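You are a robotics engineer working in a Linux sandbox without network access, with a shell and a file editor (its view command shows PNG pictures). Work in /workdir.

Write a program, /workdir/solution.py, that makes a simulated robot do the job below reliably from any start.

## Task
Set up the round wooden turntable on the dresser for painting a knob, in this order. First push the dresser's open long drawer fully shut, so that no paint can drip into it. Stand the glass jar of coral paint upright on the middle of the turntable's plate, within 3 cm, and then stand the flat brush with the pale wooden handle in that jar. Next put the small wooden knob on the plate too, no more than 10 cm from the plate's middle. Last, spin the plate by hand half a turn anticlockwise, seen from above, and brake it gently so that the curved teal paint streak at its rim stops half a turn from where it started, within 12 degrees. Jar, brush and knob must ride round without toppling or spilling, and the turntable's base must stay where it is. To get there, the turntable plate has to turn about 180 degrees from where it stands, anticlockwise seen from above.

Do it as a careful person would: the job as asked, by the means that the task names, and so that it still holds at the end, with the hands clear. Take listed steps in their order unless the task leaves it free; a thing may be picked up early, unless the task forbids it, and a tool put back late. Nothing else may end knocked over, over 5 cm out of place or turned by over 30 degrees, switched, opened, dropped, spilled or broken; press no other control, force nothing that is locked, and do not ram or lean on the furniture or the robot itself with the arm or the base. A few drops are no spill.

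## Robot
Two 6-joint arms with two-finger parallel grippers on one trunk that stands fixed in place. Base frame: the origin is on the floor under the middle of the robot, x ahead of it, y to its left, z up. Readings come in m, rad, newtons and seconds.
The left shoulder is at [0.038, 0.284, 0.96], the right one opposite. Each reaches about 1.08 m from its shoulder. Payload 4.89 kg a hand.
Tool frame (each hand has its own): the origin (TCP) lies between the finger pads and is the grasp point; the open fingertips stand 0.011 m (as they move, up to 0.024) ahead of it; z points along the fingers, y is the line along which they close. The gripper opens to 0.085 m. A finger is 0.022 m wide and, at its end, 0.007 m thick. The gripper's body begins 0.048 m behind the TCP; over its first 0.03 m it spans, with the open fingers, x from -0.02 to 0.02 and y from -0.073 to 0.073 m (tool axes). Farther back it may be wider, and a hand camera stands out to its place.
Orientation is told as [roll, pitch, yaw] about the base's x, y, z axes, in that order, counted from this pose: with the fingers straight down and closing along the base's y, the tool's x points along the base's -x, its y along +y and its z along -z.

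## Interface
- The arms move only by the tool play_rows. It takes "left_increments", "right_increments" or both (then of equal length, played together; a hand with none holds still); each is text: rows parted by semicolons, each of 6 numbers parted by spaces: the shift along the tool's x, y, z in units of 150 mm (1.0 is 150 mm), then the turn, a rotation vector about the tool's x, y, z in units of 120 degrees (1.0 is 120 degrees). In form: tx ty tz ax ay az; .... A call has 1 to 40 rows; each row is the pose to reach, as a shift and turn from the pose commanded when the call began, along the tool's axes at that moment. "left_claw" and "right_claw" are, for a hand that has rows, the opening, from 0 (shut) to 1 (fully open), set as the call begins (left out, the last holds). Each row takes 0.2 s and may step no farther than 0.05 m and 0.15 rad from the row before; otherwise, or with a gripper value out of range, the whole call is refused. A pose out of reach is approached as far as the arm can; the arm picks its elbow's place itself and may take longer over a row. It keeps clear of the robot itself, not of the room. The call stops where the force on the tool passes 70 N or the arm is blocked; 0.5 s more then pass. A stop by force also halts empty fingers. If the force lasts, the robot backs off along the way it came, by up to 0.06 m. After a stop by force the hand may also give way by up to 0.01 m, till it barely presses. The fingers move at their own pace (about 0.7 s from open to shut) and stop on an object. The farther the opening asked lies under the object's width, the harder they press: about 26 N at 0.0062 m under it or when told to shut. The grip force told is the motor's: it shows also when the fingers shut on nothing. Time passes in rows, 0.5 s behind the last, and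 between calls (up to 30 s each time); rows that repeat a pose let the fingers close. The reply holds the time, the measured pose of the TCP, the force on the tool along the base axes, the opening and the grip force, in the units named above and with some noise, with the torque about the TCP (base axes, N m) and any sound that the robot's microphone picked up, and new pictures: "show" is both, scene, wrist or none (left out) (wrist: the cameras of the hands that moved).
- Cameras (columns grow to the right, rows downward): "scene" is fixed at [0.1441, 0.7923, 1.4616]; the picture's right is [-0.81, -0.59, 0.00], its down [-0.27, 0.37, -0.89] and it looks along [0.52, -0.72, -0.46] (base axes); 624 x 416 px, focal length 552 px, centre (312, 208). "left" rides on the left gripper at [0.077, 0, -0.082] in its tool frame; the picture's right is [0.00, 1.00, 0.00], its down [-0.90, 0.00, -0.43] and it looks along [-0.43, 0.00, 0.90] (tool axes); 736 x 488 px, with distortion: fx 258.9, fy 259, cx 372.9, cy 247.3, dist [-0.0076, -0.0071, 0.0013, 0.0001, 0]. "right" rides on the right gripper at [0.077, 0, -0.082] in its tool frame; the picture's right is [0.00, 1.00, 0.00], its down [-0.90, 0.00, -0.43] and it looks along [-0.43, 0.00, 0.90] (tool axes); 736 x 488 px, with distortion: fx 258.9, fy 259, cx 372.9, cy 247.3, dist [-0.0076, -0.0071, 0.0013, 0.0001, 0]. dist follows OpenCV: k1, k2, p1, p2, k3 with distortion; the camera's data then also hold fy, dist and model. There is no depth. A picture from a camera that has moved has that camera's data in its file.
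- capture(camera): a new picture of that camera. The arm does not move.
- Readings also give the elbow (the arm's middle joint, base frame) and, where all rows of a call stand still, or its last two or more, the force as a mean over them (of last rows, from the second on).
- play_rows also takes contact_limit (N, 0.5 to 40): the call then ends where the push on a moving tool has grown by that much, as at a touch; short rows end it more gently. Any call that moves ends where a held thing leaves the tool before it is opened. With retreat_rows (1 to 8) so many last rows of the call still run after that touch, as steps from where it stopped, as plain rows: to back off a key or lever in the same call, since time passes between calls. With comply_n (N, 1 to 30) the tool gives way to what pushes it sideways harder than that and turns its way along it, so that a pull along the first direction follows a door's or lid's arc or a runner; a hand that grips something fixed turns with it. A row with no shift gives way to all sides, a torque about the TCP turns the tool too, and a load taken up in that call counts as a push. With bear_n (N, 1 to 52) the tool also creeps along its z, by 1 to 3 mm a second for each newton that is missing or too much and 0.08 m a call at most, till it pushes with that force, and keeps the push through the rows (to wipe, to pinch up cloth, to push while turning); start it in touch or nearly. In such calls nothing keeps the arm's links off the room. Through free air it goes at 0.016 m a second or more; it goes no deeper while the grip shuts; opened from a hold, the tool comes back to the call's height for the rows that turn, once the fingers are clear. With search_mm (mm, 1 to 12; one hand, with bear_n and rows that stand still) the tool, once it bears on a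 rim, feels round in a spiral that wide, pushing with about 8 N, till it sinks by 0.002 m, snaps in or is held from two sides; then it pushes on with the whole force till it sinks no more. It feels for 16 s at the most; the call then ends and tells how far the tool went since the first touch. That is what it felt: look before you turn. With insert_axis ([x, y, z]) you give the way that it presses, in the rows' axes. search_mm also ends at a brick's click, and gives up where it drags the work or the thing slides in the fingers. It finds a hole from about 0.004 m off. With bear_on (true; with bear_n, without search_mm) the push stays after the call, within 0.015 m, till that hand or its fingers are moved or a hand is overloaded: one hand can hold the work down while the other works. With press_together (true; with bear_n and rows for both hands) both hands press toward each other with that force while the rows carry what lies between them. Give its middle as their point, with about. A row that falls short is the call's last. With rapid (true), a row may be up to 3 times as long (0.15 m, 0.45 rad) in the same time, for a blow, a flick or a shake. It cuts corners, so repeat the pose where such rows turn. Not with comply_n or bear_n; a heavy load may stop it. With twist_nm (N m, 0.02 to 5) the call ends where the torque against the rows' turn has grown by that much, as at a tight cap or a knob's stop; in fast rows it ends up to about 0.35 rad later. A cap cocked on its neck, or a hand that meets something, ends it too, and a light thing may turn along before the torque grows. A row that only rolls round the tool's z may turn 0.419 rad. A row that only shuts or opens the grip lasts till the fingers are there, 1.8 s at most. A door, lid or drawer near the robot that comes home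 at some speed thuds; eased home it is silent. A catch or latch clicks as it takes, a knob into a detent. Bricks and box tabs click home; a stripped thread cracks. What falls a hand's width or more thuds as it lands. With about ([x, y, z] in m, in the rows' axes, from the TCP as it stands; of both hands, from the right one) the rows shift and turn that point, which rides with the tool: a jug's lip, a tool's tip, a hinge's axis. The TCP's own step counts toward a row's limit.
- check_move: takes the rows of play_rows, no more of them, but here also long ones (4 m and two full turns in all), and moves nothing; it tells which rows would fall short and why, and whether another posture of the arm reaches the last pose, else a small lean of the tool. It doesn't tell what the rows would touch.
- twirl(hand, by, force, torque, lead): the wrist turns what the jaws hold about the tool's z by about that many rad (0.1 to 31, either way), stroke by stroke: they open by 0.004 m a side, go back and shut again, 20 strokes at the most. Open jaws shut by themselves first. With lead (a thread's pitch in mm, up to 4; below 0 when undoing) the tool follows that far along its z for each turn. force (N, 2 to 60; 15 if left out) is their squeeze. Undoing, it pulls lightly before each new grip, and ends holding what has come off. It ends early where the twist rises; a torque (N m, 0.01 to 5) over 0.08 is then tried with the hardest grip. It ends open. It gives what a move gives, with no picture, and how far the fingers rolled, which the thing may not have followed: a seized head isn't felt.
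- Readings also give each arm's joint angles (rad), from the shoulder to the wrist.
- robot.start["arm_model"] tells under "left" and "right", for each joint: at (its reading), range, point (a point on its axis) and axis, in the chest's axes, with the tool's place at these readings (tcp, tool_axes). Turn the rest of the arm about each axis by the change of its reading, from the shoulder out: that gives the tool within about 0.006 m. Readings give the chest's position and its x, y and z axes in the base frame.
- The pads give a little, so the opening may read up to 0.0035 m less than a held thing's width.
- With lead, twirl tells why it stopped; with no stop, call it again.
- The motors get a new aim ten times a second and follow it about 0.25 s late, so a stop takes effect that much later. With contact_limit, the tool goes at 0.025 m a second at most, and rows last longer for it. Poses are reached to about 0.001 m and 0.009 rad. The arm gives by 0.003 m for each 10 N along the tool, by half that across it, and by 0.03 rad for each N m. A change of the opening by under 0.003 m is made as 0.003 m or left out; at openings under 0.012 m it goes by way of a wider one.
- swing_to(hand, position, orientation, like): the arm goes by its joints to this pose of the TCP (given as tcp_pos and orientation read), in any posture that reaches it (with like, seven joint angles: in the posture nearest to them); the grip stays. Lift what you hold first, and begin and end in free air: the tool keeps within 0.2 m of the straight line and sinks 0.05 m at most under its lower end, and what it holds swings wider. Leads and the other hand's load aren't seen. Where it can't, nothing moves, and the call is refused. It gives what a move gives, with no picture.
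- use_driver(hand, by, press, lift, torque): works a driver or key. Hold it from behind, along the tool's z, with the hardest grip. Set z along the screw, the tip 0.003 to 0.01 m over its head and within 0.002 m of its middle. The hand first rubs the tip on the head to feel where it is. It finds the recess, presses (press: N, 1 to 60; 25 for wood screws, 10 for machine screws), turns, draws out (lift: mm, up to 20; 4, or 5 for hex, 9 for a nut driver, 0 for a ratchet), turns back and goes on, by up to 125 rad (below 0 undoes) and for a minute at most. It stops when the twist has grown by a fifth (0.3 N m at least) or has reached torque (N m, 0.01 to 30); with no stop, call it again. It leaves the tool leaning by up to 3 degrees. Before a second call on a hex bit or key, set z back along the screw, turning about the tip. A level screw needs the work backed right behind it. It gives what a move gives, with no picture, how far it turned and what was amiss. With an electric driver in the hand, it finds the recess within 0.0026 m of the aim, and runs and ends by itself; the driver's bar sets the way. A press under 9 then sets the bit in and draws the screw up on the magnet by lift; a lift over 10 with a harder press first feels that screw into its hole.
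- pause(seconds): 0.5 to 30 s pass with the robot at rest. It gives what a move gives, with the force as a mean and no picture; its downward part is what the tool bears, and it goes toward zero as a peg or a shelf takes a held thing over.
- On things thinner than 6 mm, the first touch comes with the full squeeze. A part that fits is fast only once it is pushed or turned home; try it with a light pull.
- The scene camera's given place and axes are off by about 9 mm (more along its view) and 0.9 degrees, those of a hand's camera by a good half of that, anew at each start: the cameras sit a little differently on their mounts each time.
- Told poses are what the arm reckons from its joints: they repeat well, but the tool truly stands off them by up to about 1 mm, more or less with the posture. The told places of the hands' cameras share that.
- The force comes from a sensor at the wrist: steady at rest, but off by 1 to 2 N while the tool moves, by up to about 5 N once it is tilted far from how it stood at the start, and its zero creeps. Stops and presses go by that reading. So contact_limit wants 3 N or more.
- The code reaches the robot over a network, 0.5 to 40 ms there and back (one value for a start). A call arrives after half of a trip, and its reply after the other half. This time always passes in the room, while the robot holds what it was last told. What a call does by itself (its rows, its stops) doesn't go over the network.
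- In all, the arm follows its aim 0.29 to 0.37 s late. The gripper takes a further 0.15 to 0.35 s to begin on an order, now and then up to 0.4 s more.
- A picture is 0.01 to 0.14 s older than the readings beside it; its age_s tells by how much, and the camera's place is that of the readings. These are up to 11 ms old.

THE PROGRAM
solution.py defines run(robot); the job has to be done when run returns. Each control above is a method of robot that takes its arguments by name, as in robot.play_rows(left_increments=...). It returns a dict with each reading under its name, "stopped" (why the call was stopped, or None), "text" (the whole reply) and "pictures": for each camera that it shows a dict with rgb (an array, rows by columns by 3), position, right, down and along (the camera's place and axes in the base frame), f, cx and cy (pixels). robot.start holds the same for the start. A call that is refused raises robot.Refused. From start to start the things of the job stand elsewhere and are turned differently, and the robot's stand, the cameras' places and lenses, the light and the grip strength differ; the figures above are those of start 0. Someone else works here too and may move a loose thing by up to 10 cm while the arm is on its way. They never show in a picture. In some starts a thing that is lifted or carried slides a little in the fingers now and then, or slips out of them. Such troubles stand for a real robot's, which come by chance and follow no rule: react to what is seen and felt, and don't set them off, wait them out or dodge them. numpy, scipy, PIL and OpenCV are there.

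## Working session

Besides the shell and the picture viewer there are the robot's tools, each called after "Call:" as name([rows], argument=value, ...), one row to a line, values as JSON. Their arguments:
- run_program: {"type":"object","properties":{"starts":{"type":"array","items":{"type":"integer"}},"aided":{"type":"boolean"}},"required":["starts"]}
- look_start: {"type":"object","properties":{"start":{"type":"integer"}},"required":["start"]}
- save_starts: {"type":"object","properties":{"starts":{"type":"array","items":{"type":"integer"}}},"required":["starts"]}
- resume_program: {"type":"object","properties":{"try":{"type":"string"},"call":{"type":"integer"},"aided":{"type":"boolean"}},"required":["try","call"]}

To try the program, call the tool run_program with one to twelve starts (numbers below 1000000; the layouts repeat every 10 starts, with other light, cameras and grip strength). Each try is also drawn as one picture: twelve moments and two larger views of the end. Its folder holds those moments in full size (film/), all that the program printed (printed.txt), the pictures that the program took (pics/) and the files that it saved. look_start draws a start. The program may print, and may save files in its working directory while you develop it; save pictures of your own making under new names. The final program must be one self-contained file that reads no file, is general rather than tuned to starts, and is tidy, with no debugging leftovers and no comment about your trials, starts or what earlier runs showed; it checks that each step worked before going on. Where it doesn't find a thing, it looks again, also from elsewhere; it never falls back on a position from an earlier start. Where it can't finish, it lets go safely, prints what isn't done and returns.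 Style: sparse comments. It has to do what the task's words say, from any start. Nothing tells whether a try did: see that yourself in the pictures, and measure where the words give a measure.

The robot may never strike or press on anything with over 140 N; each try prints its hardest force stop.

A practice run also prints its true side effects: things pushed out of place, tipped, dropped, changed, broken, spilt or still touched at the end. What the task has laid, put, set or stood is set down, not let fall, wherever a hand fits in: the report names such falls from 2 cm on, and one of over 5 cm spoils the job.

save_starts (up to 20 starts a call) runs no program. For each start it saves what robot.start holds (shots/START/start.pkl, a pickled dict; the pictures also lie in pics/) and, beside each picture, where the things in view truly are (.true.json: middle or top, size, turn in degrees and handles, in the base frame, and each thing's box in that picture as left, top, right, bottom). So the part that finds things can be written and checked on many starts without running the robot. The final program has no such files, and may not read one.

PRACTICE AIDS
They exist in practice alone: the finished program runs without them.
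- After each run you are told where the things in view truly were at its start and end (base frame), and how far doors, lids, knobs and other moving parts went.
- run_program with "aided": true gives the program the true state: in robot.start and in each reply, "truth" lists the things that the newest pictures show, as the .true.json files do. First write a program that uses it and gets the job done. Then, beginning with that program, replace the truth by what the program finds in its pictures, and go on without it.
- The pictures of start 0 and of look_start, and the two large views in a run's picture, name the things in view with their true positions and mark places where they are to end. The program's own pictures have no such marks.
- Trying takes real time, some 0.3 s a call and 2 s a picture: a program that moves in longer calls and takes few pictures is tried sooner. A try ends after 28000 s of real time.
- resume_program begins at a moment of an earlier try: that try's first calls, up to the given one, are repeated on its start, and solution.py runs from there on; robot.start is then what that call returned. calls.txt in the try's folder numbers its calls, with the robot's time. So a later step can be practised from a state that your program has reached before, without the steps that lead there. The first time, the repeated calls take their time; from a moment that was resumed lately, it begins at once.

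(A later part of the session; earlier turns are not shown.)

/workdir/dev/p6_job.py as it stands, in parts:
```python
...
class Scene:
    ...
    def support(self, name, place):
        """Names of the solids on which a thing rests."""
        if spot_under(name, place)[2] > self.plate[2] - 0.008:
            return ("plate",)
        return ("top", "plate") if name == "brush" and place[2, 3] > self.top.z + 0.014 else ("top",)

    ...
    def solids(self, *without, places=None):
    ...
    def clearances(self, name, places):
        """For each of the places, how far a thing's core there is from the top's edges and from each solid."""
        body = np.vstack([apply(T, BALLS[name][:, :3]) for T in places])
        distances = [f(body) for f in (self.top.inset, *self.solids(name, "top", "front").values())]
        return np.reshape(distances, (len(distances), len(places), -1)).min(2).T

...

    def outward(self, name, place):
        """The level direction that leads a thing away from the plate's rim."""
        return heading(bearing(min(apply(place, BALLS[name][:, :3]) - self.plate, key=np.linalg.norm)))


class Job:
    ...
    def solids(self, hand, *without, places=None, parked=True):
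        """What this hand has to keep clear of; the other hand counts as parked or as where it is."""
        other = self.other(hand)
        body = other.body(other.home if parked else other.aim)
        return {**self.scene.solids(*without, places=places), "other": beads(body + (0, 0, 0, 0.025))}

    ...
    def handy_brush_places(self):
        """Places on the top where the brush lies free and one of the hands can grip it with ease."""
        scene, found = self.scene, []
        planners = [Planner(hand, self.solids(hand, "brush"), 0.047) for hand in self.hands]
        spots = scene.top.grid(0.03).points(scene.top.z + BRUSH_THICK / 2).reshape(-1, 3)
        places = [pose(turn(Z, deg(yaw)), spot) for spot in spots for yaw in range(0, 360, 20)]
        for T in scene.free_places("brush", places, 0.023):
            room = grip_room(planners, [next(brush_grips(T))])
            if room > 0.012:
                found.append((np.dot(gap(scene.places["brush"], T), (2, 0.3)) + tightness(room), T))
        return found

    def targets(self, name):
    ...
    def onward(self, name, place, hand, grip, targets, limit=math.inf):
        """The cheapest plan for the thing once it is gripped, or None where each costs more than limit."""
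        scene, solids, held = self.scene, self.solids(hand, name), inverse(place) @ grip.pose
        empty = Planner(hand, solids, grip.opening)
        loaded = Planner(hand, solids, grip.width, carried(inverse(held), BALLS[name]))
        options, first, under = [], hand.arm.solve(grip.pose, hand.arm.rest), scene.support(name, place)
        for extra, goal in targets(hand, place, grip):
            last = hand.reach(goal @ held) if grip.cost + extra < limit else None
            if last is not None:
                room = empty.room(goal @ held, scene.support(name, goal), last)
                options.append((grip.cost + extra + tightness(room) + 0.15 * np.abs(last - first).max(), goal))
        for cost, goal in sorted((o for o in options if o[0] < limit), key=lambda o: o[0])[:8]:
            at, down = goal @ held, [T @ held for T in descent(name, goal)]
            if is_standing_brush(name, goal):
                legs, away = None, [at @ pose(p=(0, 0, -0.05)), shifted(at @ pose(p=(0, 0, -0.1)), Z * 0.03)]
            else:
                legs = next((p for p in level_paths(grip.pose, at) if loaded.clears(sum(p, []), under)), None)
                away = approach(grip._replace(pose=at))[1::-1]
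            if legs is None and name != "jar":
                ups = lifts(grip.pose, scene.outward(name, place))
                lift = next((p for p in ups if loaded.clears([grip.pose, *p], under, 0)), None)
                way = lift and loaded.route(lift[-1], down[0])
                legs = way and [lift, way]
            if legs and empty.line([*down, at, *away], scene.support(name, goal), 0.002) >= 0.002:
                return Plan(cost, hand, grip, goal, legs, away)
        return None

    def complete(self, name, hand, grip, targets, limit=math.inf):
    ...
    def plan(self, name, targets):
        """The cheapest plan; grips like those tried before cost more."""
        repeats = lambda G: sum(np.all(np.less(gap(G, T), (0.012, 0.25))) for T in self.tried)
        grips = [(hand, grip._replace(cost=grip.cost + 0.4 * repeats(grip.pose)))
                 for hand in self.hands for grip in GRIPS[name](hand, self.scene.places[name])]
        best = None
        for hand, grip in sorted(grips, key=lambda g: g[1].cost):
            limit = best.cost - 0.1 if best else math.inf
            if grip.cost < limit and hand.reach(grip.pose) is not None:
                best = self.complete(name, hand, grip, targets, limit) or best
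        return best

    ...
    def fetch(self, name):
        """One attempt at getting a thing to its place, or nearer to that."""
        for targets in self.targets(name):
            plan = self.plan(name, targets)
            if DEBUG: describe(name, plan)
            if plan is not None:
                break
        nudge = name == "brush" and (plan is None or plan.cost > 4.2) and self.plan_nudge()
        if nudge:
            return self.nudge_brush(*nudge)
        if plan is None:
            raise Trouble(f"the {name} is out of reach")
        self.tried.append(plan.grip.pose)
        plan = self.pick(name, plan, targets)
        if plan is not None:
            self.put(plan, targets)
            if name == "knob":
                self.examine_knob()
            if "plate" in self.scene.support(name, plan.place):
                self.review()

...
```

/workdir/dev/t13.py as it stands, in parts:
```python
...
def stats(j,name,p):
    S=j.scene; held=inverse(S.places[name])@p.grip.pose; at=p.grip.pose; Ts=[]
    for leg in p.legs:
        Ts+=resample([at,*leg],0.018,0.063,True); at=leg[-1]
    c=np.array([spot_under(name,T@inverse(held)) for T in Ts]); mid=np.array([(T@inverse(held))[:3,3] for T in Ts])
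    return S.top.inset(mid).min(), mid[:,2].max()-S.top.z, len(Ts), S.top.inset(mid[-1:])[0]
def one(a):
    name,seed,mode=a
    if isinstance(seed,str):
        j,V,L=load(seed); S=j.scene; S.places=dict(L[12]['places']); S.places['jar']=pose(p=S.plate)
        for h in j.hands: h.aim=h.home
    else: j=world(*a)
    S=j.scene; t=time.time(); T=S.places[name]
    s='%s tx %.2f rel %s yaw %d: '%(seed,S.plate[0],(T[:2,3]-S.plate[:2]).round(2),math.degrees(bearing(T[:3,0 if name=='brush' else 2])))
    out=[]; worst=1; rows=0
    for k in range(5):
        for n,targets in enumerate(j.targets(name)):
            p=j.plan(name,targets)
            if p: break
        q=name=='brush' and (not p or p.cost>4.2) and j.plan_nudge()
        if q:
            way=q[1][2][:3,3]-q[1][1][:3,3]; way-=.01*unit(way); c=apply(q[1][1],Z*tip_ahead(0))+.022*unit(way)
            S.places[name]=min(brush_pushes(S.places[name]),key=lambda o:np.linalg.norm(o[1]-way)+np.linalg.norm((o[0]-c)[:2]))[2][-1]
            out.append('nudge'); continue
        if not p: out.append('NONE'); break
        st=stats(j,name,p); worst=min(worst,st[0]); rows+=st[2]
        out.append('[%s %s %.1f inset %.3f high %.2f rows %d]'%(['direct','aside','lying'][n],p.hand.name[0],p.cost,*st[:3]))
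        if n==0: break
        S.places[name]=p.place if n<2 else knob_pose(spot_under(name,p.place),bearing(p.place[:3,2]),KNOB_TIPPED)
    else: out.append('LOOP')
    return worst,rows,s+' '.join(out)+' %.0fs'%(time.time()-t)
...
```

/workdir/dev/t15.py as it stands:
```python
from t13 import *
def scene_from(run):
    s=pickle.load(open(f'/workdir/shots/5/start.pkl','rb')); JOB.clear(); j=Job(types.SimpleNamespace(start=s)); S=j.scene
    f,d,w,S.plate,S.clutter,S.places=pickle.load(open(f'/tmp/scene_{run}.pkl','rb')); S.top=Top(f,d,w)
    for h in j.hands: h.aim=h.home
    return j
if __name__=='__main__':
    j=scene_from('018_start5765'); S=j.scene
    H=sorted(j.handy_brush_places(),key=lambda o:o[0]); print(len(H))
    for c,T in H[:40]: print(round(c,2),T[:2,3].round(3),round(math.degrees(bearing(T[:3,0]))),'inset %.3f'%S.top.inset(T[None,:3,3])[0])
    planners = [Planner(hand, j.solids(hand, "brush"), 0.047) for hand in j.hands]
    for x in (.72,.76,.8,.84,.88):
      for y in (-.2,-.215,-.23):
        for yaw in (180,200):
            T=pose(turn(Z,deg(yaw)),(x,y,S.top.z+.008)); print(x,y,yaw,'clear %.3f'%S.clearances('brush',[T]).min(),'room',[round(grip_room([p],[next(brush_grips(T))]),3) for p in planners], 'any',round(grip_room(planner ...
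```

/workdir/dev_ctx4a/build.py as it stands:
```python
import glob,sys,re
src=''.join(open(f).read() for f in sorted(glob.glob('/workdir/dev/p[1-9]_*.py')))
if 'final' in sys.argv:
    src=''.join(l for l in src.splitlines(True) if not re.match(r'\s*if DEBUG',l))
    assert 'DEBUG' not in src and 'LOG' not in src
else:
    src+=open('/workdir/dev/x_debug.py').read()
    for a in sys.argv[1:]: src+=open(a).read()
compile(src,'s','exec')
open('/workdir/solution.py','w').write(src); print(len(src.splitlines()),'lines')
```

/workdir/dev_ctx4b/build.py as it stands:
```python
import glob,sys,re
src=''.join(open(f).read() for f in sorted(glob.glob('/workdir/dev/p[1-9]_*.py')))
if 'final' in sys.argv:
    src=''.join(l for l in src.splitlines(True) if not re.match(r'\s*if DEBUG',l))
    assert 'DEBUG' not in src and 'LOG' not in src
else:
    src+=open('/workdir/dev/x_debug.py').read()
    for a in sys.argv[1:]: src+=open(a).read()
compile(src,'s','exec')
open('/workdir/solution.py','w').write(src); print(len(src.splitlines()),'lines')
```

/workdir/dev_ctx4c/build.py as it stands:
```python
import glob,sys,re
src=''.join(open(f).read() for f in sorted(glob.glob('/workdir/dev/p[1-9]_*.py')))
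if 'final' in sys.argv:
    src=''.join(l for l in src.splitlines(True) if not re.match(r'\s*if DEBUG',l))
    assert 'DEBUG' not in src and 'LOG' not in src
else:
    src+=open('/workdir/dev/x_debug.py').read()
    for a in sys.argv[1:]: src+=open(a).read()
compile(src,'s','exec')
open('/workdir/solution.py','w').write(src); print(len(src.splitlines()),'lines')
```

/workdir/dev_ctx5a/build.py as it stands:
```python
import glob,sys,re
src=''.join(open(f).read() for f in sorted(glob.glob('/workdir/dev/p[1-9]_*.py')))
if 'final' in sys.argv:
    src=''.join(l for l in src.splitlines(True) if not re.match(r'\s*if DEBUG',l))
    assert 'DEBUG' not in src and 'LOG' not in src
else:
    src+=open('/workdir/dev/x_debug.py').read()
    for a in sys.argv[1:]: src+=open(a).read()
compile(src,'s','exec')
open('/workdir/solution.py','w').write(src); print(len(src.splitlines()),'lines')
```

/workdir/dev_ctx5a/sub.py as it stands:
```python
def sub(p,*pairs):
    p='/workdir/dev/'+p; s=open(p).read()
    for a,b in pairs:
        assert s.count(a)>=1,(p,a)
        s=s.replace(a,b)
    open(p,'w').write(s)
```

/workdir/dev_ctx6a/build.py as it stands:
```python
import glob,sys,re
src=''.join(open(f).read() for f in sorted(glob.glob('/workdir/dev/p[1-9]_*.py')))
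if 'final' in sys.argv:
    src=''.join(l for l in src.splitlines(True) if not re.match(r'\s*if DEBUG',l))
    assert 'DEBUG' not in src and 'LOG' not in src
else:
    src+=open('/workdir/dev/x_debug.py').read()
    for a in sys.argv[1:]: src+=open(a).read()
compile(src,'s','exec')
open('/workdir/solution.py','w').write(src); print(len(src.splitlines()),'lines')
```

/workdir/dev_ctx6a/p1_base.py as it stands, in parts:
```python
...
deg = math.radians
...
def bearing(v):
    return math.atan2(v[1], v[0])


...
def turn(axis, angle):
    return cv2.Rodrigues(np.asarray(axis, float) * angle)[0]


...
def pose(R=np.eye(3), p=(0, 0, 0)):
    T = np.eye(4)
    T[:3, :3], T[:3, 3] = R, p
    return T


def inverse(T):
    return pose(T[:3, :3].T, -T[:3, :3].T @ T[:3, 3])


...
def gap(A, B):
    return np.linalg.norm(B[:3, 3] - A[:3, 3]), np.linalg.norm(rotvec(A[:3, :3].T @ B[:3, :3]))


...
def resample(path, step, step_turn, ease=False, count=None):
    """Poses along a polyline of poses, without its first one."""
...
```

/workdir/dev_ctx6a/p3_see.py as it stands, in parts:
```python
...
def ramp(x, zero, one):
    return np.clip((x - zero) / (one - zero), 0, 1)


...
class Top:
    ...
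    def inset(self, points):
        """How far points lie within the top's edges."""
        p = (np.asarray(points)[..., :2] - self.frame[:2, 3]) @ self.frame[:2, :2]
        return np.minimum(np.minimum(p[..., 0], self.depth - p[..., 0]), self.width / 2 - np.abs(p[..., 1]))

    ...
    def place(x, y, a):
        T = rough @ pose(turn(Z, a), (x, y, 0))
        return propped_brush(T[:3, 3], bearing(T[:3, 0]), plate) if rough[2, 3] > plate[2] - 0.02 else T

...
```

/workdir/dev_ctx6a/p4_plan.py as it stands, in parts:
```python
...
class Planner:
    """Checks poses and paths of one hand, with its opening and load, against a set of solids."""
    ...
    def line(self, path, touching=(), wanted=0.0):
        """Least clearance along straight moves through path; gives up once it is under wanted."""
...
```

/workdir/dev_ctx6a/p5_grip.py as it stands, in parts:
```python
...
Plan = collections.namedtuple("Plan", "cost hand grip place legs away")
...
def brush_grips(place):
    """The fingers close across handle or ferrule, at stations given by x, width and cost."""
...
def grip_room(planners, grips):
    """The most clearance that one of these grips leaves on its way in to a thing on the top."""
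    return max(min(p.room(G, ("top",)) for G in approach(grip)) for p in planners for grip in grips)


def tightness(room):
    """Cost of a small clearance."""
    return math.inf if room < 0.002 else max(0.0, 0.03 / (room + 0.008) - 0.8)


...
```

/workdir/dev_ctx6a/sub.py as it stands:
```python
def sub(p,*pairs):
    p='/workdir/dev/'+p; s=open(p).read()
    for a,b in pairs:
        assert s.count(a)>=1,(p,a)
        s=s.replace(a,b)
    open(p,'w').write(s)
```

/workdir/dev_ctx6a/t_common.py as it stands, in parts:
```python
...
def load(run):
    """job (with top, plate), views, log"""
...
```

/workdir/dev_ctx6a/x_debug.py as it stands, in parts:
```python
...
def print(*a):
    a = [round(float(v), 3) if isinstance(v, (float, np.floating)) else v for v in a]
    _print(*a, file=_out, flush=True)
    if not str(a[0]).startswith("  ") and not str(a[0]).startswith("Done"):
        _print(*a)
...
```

```bash
cd /workdir/dev && grep -n "def ramp" -A 4 p3_see.py; grep -n "class Top" -A 28 p3_see.py; python3 - <<'E'
from sub import sub
sub('p6_job.py',("""    def outward(self, name, place):
""","""    def exposure(self, places):
        \"\"\"Cost of carrying a thing through these poses: by their length, and more so near the top's edges.\"\"\"
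        points = np.array([T[:3, 3] for T in resample(places, 0.012, 0.042)])
        margin = self.top.inset(points) - 0.15 * (points[:, 2] - self.top.z)
        return np.sum(0.003 + 0.05 * ramp(margin, 0.07, 0))

    def outward(self, name, place):
"""),
("""        for cost, goal in sorted((o for o in options if o[0] < limit), key=lambda o: o[0])[:8]:
            at, down""","""        best = None
        for cost, goal in sorted(options, key=lambda o: o[0])[:8]:
            if cost >= limit:
                break
            at, down"""),
("""            if legs and empty.line([*down, at, *away], scene.support(name, goal), 0.002) >= 0.002:
                return Plan(cost, hand, grip, goal, legs, away)
        return None
""","""            cost += scene.exposure([T @ inverse(held) for T in sum(legs, [grip.pose])]) if legs else math.inf
            if cost < limit and empty.line([*down, at, *away], scene.support(name, goal), 0.002) >= 0.002:
                best, limit = Plan(cost, hand, grip, goal, legs, away), cost - 0.1
        return best
"""))
E
cat > t16.py <<'E'
from t15 import *
def go(run):
    j=scene_from(run); S=j.scene; out=[]; t=time.time()
    for k in range(4):
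        for n,targets in enumerate(j.targets('brush')):
            p=j.plan('brush',targets)
            if p: break
        if not p: out.append('NONE'); break
        held=inverse(S.places['brush'])@p.grip.pose
        out.append('[%d %s cost %.2f grip %.2f x %.3f -> %s yaw %d inset %.3f high %.2f rows %d]'%(n,p.hand.name,p.cost,p.grip.cost,held[0,3],p.place[:2,3].round(2),math.degrees(bearing(p.place[:3,0])),*stats(j,'brush',p)[:3]))
        if n==0: break
        S.places['brush']=p.place
    return run+' '+' '.join(out)+' %.0fs'%(time.time()-t)
if __name__=='__main__':
    with mp.Pool(2) as P: print('\n'.join(P.map(go,['018_start5765','017_start135'])))
E
export OMP_NUM_THREADS=1; python3 t16.py; time python3 t13.py brush "list(range(10))+['014_start105','016_start115','016_start125']" all
```

```text
51:def ramp(x, zero, one):
52-    return np.clip((x - zero) / (one - zero), 0, 1)
53-
54-
55-def classes(view):
200:class Top:
201-    """The dresser's top: frame has its origin at the middle of the front edge, x toward the wall."""
202-
203-    def __init__(self, frame, depth, width):
204-        self.frame, self.depth, self.width = frame, depth, width
205-        self.z = frame[2, 3]
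206-        self.middle = apply(frame, [depth / 2, 0, 0])
207-
208-    def inset(self, points):
209-        """How far points lie within the top's edges."""
210-        p = (np.asarray(points)[..., :2] - self.frame[:2, 3]) @ self.frame[:2, :2]
211-        return np.minimum(np.minimum(p[..., 0], self.depth - p[..., 0]), self.width / 2 - np.abs(p[..., 1]))
212-
213-    def grid(self, cell):
214-        return Grid(self.middle, np.abs(self.frame[:2, :2]) @ [self.depth / 2, self.width / 2] + 0.03, cell)
215-
216-
217-def find_top(views, z):
218-    """The top is the rectangle that is yellow in every picture, but for the things on it."""
219-    grid = Grid((0.85, 0), (0.5, 0.8), 0.003)
220-    values, weights = layers(views, grid.points(z), [classes(v)["yellow"] for v in views])
221-    agreed = blur(np.where(weights > 0.8, values, 1).min(0) * (weights.max(0) > 0.8), 0.7)
222-    labels, _ = ndimage.label(ndimage.binary_opening(agreed > 0.5, np.ones((5, 5))))
223-    xy = grid.xy[np.isin(labels, np.flatnonzero(np.bincount(labels.ravel())[1:] > 1000) + 1)]
224-    if len(xy) < 10000:
225-        return None
226-
227-    def edge(ends):
228-        crowds = (np.abs(ends[:, None] - ends) < 0.003)
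018_start5765 [1 right cost 3.35 grip 1.06 x -0.011 -> [ 0.7  -0.31] yaw 80 inset 0.040 high 0.10 rows 49] [0 right cost 0.69 grip 0.15 x -0.048 -> [0.79 0.  ] yaw -174 inset 0.058 high 0.30 rows 58] 9s
017_start135 [1 right cost 3.25 grip 1.06 x -0.011 -> [ 0.7  -0.28] yaw 80 inset 0.041 high 0.10 rows 49] [0 right cost 0.90 grip 0.39 x -0.048 -> [0.79 0.01] yaw -159 inset 0.060 high 0.30 rows 63] 10s
0 tx 0.71 rel [ 0.26 -0.15] yaw -35: [direct r 1.0 inset 0.095 high 0.30 rows 63] 0s
1 tx 0.71 rel [0.19 0.  ] yaw -71: [aside l 4.1 inset 0.087 high 0.07 rows 29] [direct l 0.8 inset 0.087 high 0.30 rows 71] 15s
2 tx 0.76 rel [ 0.11 -0.18] yaw -15: [direct r 2.1 inset 0.140 high 0.30 rows 74] 1s
3 tx 0.76 rel [ 0.05 -0.23] yaw 0: [direct r 1.6 inset 0.152 high 0.25 rows 73] 1s
4 tx 0.71 rel [ 0.  -0.2] yaw 0: [direct l 1.9 inset 0.107 high 0.30 rows 77] 2s
5 tx 0.76 rel [ 0.24 -0.15] yaw 162: [aside r 3.3 inset 0.041 high 0.10 rows 49] [direct r 0.7 inset 0.059 high 0.30 rows 58] 10s
6 tx 0.66 rel [ 0.18 -0.06] yaw -98: [aside r 2.8 inset 0.144 high 0.03 rows 13] [direct r 0.4 inset 0.137 high 0.30 rows 44] 6s
7 tx 0.66 rel [ 0.17 -0.14] yaw 93: [direct r 0.6 inset 0.120 high 0.37 rows 73] 0s
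8 tx 0.66 rel [ 0.07 -0.19] yaw 173: [direct r 0.4 inset 0.147 high 0.30 rows 43] 0s
9 tx 0.71 rel [ 0.06 -0.23] yaw -8: [direct l 1.0 inset 0.146 high 0.30 rows 74] 1s
014_start105 tx 0.76 rel [ 0.24 -0.15] yaw 162: [aside r 3.3 inset 0.041 high 0.10 rows 49] [direct r 0.7 inset 0.059 high 0.30 rows 58] 9s
016_start115 tx 0.76 rel [ 0.24 -0.15] yaw 161: [aside r 3.2 inset 0.041 high 0.10 rows 49] [direct r 0.9 inset 0.060 high 0.30 rows 63] 11s
016_start125 tx 0.76 rel [ 0.24 -0.15] yaw 162: [aside r 3.4 inset 0.042 high 0.10 rows 49] [direct r 0.7 inset 0.060 high 0.30 rows 58] 9s
brush all 13 direct 7 nudge 0 none 0 inset<0 0 <.05 4 <.08 4 rows mean 82 max 112
real	0m35.815s
user	1m5.121s
sys	0m0.913s
```

```bash
cd /workdir/dev && cat > t17.py <<'E'
from t15 import *
j=scene_from('018_start5765'); S=j.scene; first=S.places['brush']
def go(a):
    x,y,yaw=a; T=pose(turn(Z,deg(yaw)),(x,y,S.top.z+.008)); S.places['brush']=first
    c=S.clearances('brush',[T]).min()
    if c<0.018: return None
    p=j.plan('brush',lambda *_:[(0,T)])
    if not p: return None
    st=stats(j,'brush',p); S.places['brush']=T
    q=j.plan('brush',next(j.targets('brush')))
    planners = [Planner(hand, j.solids(hand, "brush"), 0.047) for hand in j.hands]
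    G=list(brush_grips(T))
    return '%s clear %.3f aside %s %.2f rows %d | direct %s | room first %.3f roll %.3f tilt0 %.3f'%(a,c,p.hand.name[0],p.cost,st[2],q and (q.hand.name[0],round(q.cost,2),round(q.grip.cost,2)),grip_room(planners,G[:1]),grip_room(planners,G[2:3]),grip_room(planners,G[4:8:2]))
if __name__=='__main__':
    A=[(x,y,yaw) for x in (.76,.8,.84,.88,.92) for y in (-.17,-.2,-.23) for yaw in range(0,360,20)]
    with mp.Pool(2) as P: print('\n'.join(r for r in P.map(go,A,4) if r))
E
export OMP_NUM_THREADS=1; time python3 t17.py
```

```text
(0.76, -0.2, 160) clear 0.021 aside r 2.64 rows 32 | direct ('r', np.float64(0.53), np.float64(0.15)) | room first 0.025 roll 0.025 tilt0 0.025
(0.76, -0.2, 180) clear 0.019 aside r 2.54 rows 32 | direct ('r', np.float64(1.39), np.float64(1.08)) | room first -1.000 roll 0.010 tilt0 0.008
(0.76, -0.2, 200) clear 0.021 aside r 2.66 rows 30 | direct ('r', np.float64(3.24), np.float64(2.54)) | room first -0.003 roll -0.003 tilt0 -0.004
(0.76, -0.2, 340) clear 0.025 aside r 2.38 rows 104 | direct ('r', np.float64(3.56), np.float64(2.58)) | room first -0.003 roll -0.003 tilt0 -0.004
(0.76, -0.23, 40) clear 0.023 aside r 3.43 rows 78 | direct ('r', np.float64(3.18), np.float64(2.36)) | room first -0.002 roll -0.002 tilt0 -0.000
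(0.76, -0.23, 160) clear 0.018 aside r 2.04 rows 32 | direct ('r', np.float64(2.07), np.float64(1.69)) | room first 0.003 roll 0.003 tilt0 0.002
(0.76, -0.23, 180) clear 0.019 aside r 2.73 rows 31 | direct ('r', np.float64(1.12), np.float64(0.82)) | room first -1.000 roll 0.014 tilt0 0.013
(0.76, -0.23, 200) clear 0.021 aside r 2.83 rows 152 | direct ('r', np.float64(0.73), np.float64(0.35)) | room first 0.019 roll 0.019 tilt0 0.020
(0.8, -0.17, 200) clear 0.019 aside r 10.03 rows 184 | direct None | room first -1.000 roll -1.000 tilt0 -0.013
(0.8, -0.2, 180) clear 0.039 aside r 4.17 rows 28 | direct ('r', np.float64(1.09), np.float64(0.65)) | room first -1.000 roll -1.000 tilt0 0.021
(0.8, -0.2, 200) clear 0.042 aside r 2.99 rows 161 | direct ('r', np.float64(2.07), np.float64(1.68)) | room first -1.000 roll -1.000 tilt0 0.005
(0.8, -0.23, 160) clear 0.023 aside r 1.97 rows 29 | direct ('r', np.float64(1.59), np.float64(1.07)) | room first 0.002 roll 0.002 tilt0 0.003
(0.8, -0.23, 180) clear 0.031 aside r 3.64 rows 24 | direct ('r', np.float64(1.29), np.float64(0.85)) | room first -1.000 roll -1.000 tilt0 0.016
(0.84, -0.17, 220) clear 0.030 aside r 3.08 rows 26 | direct None | room first -1.000 roll -1.000 tilt0 -0.008
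(0.84, -0.2, 180) clear 0.039 aside r 3.87 rows 25 | direct ('r', np.float64(0.87), 0.41) | room first -1.000 roll -1.000 tilt0 0.040
(0.84, -0.2, 200) clear 0.029 aside r 2.87 rows 152 | direct ('r', np.float64(0.8), np.float64(0.38)) | room first -1.000 roll -1.000 tilt0 0.023
(0.84, -0.23, 160) clear 0.029 aside r 1.80 rows 26 | direct ('r', np.float64(1.76), np.float64(1.35)) | room first -1.000 roll -1.000 tilt0 0.007
(0.84, -0.23, 180) clear 0.031 aside r 3.54 rows 21 | direct ('r', np.float64(1.12), np.float64(0.67)) | room first -1.000 roll -1.000 tilt0 0.020
(0.88, -0.17, 200) clear 0.040 aside r 3.13 rows 152 | direct ('r', np.float64(1.09), np.float64(0.59)) | room first -1.000 roll -1.000 tilt0 -1.000
(0.88, -0.17, 220) clear 0.037 aside r 2.90 rows 154 | direct ('r', np.float64(1.73), np.float64(1.14)) | room first -1.000 roll -1.000 tilt0 -1.000
(0.88, -0.17, 240) clear 0.021 aside r 2.42 rows 146 | direct ('r', np.float64(2.26), np.float64(1.62)) | room first -1.000 roll -1.000 tilt0 -1.000
(0.88, -0.2, 180) clear 0.040 aside r 3.19 rows 23 | direct ('r', np.float64(1.12), 0.61) | room first -1.000 roll -1.000 tilt0 -1.000
(0.88, -0.2, 200) clear 0.029 aside r 2.34 rows 152 | direct ('r', np.float64(0.99), 0.4) | room first -1.000 roll -1.000 tilt0 -1.000
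(0.88, -0.23, 140) clear 0.019 aside r 1.42 rows 22 | direct ('r', np.float64(3.59), np.float64(3.08)) | room first -1.000 roll -1.000 tilt0 -0.002
(0.88, -0.23, 160) clear 0.038 aside r 1.59 rows 23 | direct ('r', np.float64(1.47), np.float64(0.88)) | room first -1.000 roll -1.000 tilt0 -1.000
(0.88, -0.23, 180) clear 0.032 aside r 3.10 rows 16 | direct ('r', np.float64(1.35), np.float64(0.85)) | room first -1.000 roll -1.000 tilt0 -1.000
(0.92, -0.17, 180) clear 0.022 aside r 2.58 rows 19 | direct ('r', np.float64(1.62), 0.85) | room first -1.000 roll -1.000 tilt0 -1.000
(0.92, -0.17, 200) clear 0.053 aside r 2.35 rows 152 | direct ('r', np.float64(1.28), 0.64) | room first -1.000 roll -1.000 tilt0 -1.000
(0.92, -0.17, 220) clear 0.039 aside r 2.28 rows 145 | direct ('r', np.float64(1.29), 0.64) | room first -1.000 roll -1.000 tilt0 -1.000
(0.92, -0.17, 240) clear 0.025 aside r 2.24 rows 140 | direct ('r', np.float64(1.3), 0.64) | room first -1.000 roll -1.000 tilt0 -1.000
(0.92, -0.2, 160) clear 0.023 aside r 1.19 rows 19 | direct ('r', np.float64(0.95), 0.44) | room first -1.000 roll -1.000 tilt0 -1.000
(0.92, -0.2, 180) clear 0.048 aside r 2.48 rows 12 | direct ('r', np.float64(1.61), 0.85) | room first -1.000 roll -1.000 tilt0 -1.000
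(0.92, -0.2, 200) clear 0.037 aside r 2.34 rows 152 | direct ('r', np.float64(0.96), 0.44) | room first -1.000 roll -1.000 tilt0 -1.000
(0.92, -0.23, 120) clear 0.023 aside r 1.43 rows 20 | direct ('r', np.float64(1.83), np.float64(1.15)) | room first -1.000 roll -1.000 tilt0 -1.000
(0.92, -0.23, 140) clear 0.033 aside r 1.36 rows 12 | direct ('r', np.float64(1.56), np.float64(1.03)) | room first -1.000 roll -1.000 tilt0 -1.000
(0.92, -0.23, 160) clear 0.048 aside r 1.40 rows 13 | direct ('r', np.float64(1.06), np.float64(0.56)) | room first -1.000 roll -1.000 tilt0 -1.000
(0.92, -0.23, 180) clear 0.040 aside r 2.92 rows 13 | direct ('r', np.float64(1.69), np.float64(0.93)) | room first -1.000 roll -1.000 tilt0 -1.000
real	0m38.855s
user	1m16.293s
sys	0m0.101s
```

```bash
cd /workdir/dev && python3 - <<'E'
from sub import sub
sub('p6_job.py',("""            room = grip_room(planners, [next(brush_grips(T))])
            if room > 0.012:
                found.append((np.dot(gap(scene.places["brush"], T), (2, 0.3)) + tightness(room), T))
        return found
""","""            way = np.dot(gap(scene.places["brush"], T), (2, 0.3)) + ramp(scene.top.inset(T[:3, 3]), 0.11, 0.03)
            for grip in itertools.islice(brush_grips(T), 0, 16, 2):
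                room = grip_room(planners, [grip])
                if room > 0.012:
                    found.append((way + grip.cost + tightness(room), T))
                    break
        return sorted(found, key=lambda f: f[0])[:700]
"""))
E
export OMP_NUM_THREADS=1; python3 t16.py; time python3 t13.py brush "list(range(10))+['016_start115','016_start125']" all
```

```text
018_start5765 [1 right cost 2.12 grip 1.06 x -0.011 -> [ 0.91 -0.22] yaw 160 inset 0.111 high 0.03 rows 13] [0 right cost 1.10 grip 0.59 x -0.042 -> [ 0.79 -0.01] yaw 170 inset 0.150 high 0.30 rows 44] 11s
017_start135 [1 right cost 1.95 grip 1.06 x -0.011 -> [ 0.91 -0.22] yaw 160 inset 0.114 high 0.03 rows 13] [0 right cost 1.01 grip 0.51 x -0.042 -> [ 0.79 -0.  ] yaw 170 inset 0.150 high 0.30 rows 44] 11s
0 tx 0.71 rel [ 0.26 -0.15] yaw -35: [direct r 1.0 inset 0.095 high 0.30 rows 63] 0s
1 tx 0.71 rel [0.19 0.  ] yaw -71: nudge [aside r 2.9 inset 0.160 high 0.10 rows 40] [direct l 0.5 inset 0.149 high 0.30 rows 64] 34s
2 tx 0.76 rel [ 0.11 -0.18] yaw -15: [direct r 2.1 inset 0.140 high 0.30 rows 74] 1s
3 tx 0.76 rel [ 0.05 -0.23] yaw 0: [direct r 1.6 inset 0.152 high 0.25 rows 73] 1s
4 tx 0.71 rel [ 0.  -0.2] yaw 0: [direct l 1.9 inset 0.107 high 0.30 rows 77] 2s
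5 tx 0.76 rel [ 0.24 -0.15] yaw 162: [aside r 2.1 inset 0.111 high 0.03 rows 13] [direct r 1.1 inset 0.149 high 0.30 rows 44] 11s
6 tx 0.66 rel [ 0.18 -0.06] yaw -98: [aside r 2.9 inset 0.144 high 0.03 rows 13] [direct r 0.4 inset 0.137 high 0.30 rows 44] 11s
7 tx 0.66 rel [ 0.17 -0.14] yaw 93: [direct r 0.6 inset 0.120 high 0.37 rows 73] 0s
8 tx 0.66 rel [ 0.07 -0.19] yaw 173: [direct r 0.4 inset 0.147 high 0.30 rows 43] 0s
9 tx 0.71 rel [ 0.06 -0.23] yaw -8: [direct l 1.0 inset 0.146 high 0.30 rows 74] 1s
016_start115 tx 0.76 rel [ 0.24 -0.15] yaw 161: [aside r 2.0 inset 0.113 high 0.03 rows 13] [direct r 1.0 inset 0.151 high 0.30 rows 44] 11s
016_start125 tx 0.76 rel [ 0.24 -0.15] yaw 162: [aside r 2.1 inset 0.112 high 0.03 rows 13] [direct r 1.1 inset 0.149 high 0.30 rows 44] 11s
brush all 12 direct 7 nudge 1 none 0 inset<0 0 <.05 0 <.08 0 rows mean 67 max 104
real	0m46.194s
user	1m22.853s
sys	0m0.786s
```

```bash
cd /workdir/dev && cat > t18.py <<'E'
from t13 import *
def go(run):
    j,V,L=load(run); S=j.scene; S.places=dict(L[12]['places']); S.places['jar']=pose(p=S.plate)
    for h in j.hands: h.aim=h.home
    t=time.time(); H=j.handy_brush_places(); t1=time.time()-t
    p=j.plan('brush',lambda *_:H); held=inverse(S.places['brush'])@p.grip.pose
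    return '%s n %d maxcost %.2f %.0fs [%s cost %.2f grip %.2f x %.3f -> %s yaw %d inset %.3f high %.2f rows %d] %.0fs'%(run,len(H),H[-1][0],t1,p.hand.name,p.cost,p.grip.cost,held[0,3],p.place[:2,3].round(2),math.degrees(bearing(p.place[:3,0])),*stats(j,'brush',p)[:3],time.time()-t)
if __name__=='__main__':
    with mp.Pool(2) as P: print('\n'.join(P.map(go,['009_start1','014_start101','016_start111','016_start121','014_start106','016_start116'],1)))
E
export OMP_NUM_THREADS=1; python3 t18.py; grep "PLAN brush" ../runs/01[46]_start1?[16]/trace.txt | cut -c1-200
```

```text
009_start1 n 700 maxcost 1.38 9s [left cost 4.22 grip 3.45 x 0.026 -> [0.95 0.18] yaw -59 inset 0.117 high 0.07 rows 30] 18s
014_start101 n 700 maxcost 1.35 9s [left cost 3.54 grip 2.70 x 0.043 -> [0.94 0.  ] yaw -40 inset 0.123 high 0.03 rows 16] 13s
016_start111 n 700 maxcost 1.38 9s [left cost 4.07 grip 3.30 x 0.026 -> [0.95 0.18] yaw -59 inset 0.117 high 0.07 rows 30] 18s
016_start121 n 700 maxcost 1.37 9s [left cost 4.12 grip 3.34 x 0.026 -> [0.95 0.18] yaw -59 inset 0.114 high 0.07 rows 30] 18s
014_start106 n 700 maxcost 1.43 10s [right cost 2.75 grip 2.28 x 0.058 -> [ 0.87 -0.16] yaw -80 inset 0.145 high 0.03 rows 13] 10s
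016_start116 n 700 maxcost 1.44 10s [right cost 2.79 grip 2.31 x 0.055 -> [ 0.87 -0.16] yaw -100 inset 0.143 high 0.03 rows 12] 10s
../runs/014_start101/trace.txt:  PLAN brush None
../runs/014_start101/trace.txt:  PLAN brush left cost 3.96 grip 3.37 tilt 33 yaw -71 open 0.048 held [ 0.026 -0.     0.019] -> tilt 33 yaw -60 [0.974 0.15  0.913] axis z 1.00 [2, 1, 2]
../runs/014_start101/trace.txt:  PLAN brush left cost 0.63 grip 0.26 tilt 23 yaw -60 open 0.047 held [-0.051  0.     0.02 ] -> tilt 36 yaw -11 [ 0.741 -0.055  1.042] axis z 0.52 [1, 43]
../runs/014_start106/trace.txt:  PLAN brush None
../runs/014_start106/trace.txt:  PLAN brush right cost 2.68 grip 2.28 tilt 23 yaw 81 open 0.058 held [0.058 0.    0.019] -> tilt 23 yaw 100 [ 0.871 -0.165  0.913] axis z 1.00 [2, 1, 2]
../runs/014_start106/trace.txt:  PLAN brush right cost 0.31 grip 0.04 tilt 12 yaw -80 open 0.047 held [-0.048  0.     0.019] -> tilt 47 yaw 40 [0.684 0.019 1.042] axis z 0.52 [1, 29]
../runs/016_start111/trace.txt:  PLAN brush None
../runs/016_start111/trace.txt:  PLAN brush left cost 3.89 grip 3.30 tilt 33 yaw -71 open 0.048 held [ 0.026 -0.     0.019] -> tilt 33 yaw -60 [0.979 0.146 0.912] axis z 1.00 [2, 1, 2]
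../runs/016_start111/trace.txt:  PLAN brush None
../runs/016_start111/trace.txt:  PLAN brush left cost 3.79 grip 3.28 tilt 23 yaw -75 open 0.035 held [-0.091  0.     0.02 ] -> tilt 23 yaw -60 [0.949 0.146 0.912] axis z 1.00 [2, 1, 2]
../runs/016_start111/trace.txt:  PLAN brush left cost 0.41 grip 0.04 tilt 12 yaw -60 open 0.047 held [-0.048  0.     0.019] -> tilt 47 yaw -11 [ 0.742 -0.058  1.042] axis z 0.52 [1, 43]
../runs/016_start111/trace.txt:  PLAN brush left cost 0.15 grip 0.04 tilt 47 yaw -11 open 0.047 held [-0.05  -0.     0.018] -> tilt 39 yaw -11 [ 0.742 -0.058  1.042] axis z 0.52 [1, 3]
../runs/016_start116/trace.txt:  PLAN brush None
../runs/016_start116/trace.txt:  PLAN brush right cost 2.76 grip 2.31 tilt 12 yaw 81 open 0.058 held [0.055 0.    0.019] -> tilt 12 yaw 100 [ 0.874 -0.192  0.914] axis z 1.00 [2, 1, 2]
../runs/016_start116/trace.txt:  PLAN brush right cost 0.32 grip 0.04 tilt 12 yaw -80 open 0.047 held [-0.048  0.     0.019] -> tilt 47 yaw 40 [0.684 0.018 1.044] axis z 0.52 [1, 29]
../runs/016_start121/trace.txt:  PLAN brush None
../runs/016_start121/trace.txt:  PLAN brush left cost 3.99 grip 3.34 tilt 33 yaw -71 open 0.048 held [0.026 0.    0.019] -> tilt 33 yaw -60 [0.952 0.179 0.913] axis z 1.00 [2, 1, 2]
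../runs/016_start121/trace.txt:  PLAN brush left cost 0.41 grip 0.04 tilt 12 yaw -60 open 0.047 held [-0.048  0.     0.019] -> tilt 47 yaw -11 [ 0.74  -0.056  1.042] axis z 0.52 [1, 43]
```

```bash
cd /workdir/dev && sed -i 's/plan.cost > 4.2/plan.cost > 4.5/' p6_job.py && sed -i 's/p.cost>4.2/p.cost>4.5/' t_mc.py t12.py t13.py; export OMP_NUM_THREADS=1; time python3 t13.py brush "range(10,130)"
```

```text
43 tx 0.76 rel [-0.07 -0.33] yaw 80: [direct r 0.9 inset 0.044 high 0.30 rows 58] 1s
80 tx 0.71 rel [-0.08 -0.33] yaw 80: [direct r 0.9 inset 0.038 high 0.30 rows 59] 2s
brush  120 direct 81 nudge 12 none 0 inset<0 0 <.05 2 <.08 10 rows mean 65 max 144
real	5m29.118s
user	10m34.177s
sys	0m5.231s
```

```bash
cd /workdir/dev && python3 build.py && export OMP_NUM_THREADS=1 && (nohup sh -c 'for a in "jar range(0,40)" "knob range(0,40)" "knob range(10,40) lie" "knob range(10,30) plate" "jar range(10,30) way" "brush range(10,40) rim" "brush range(10,40) rag" "brush range(10,30) plate"; do python3 t13.py $a; done' > /tmp/mc6.txt 2>&1 &) ; sleep 1; echo started
```

```text
1916 lines
started
```

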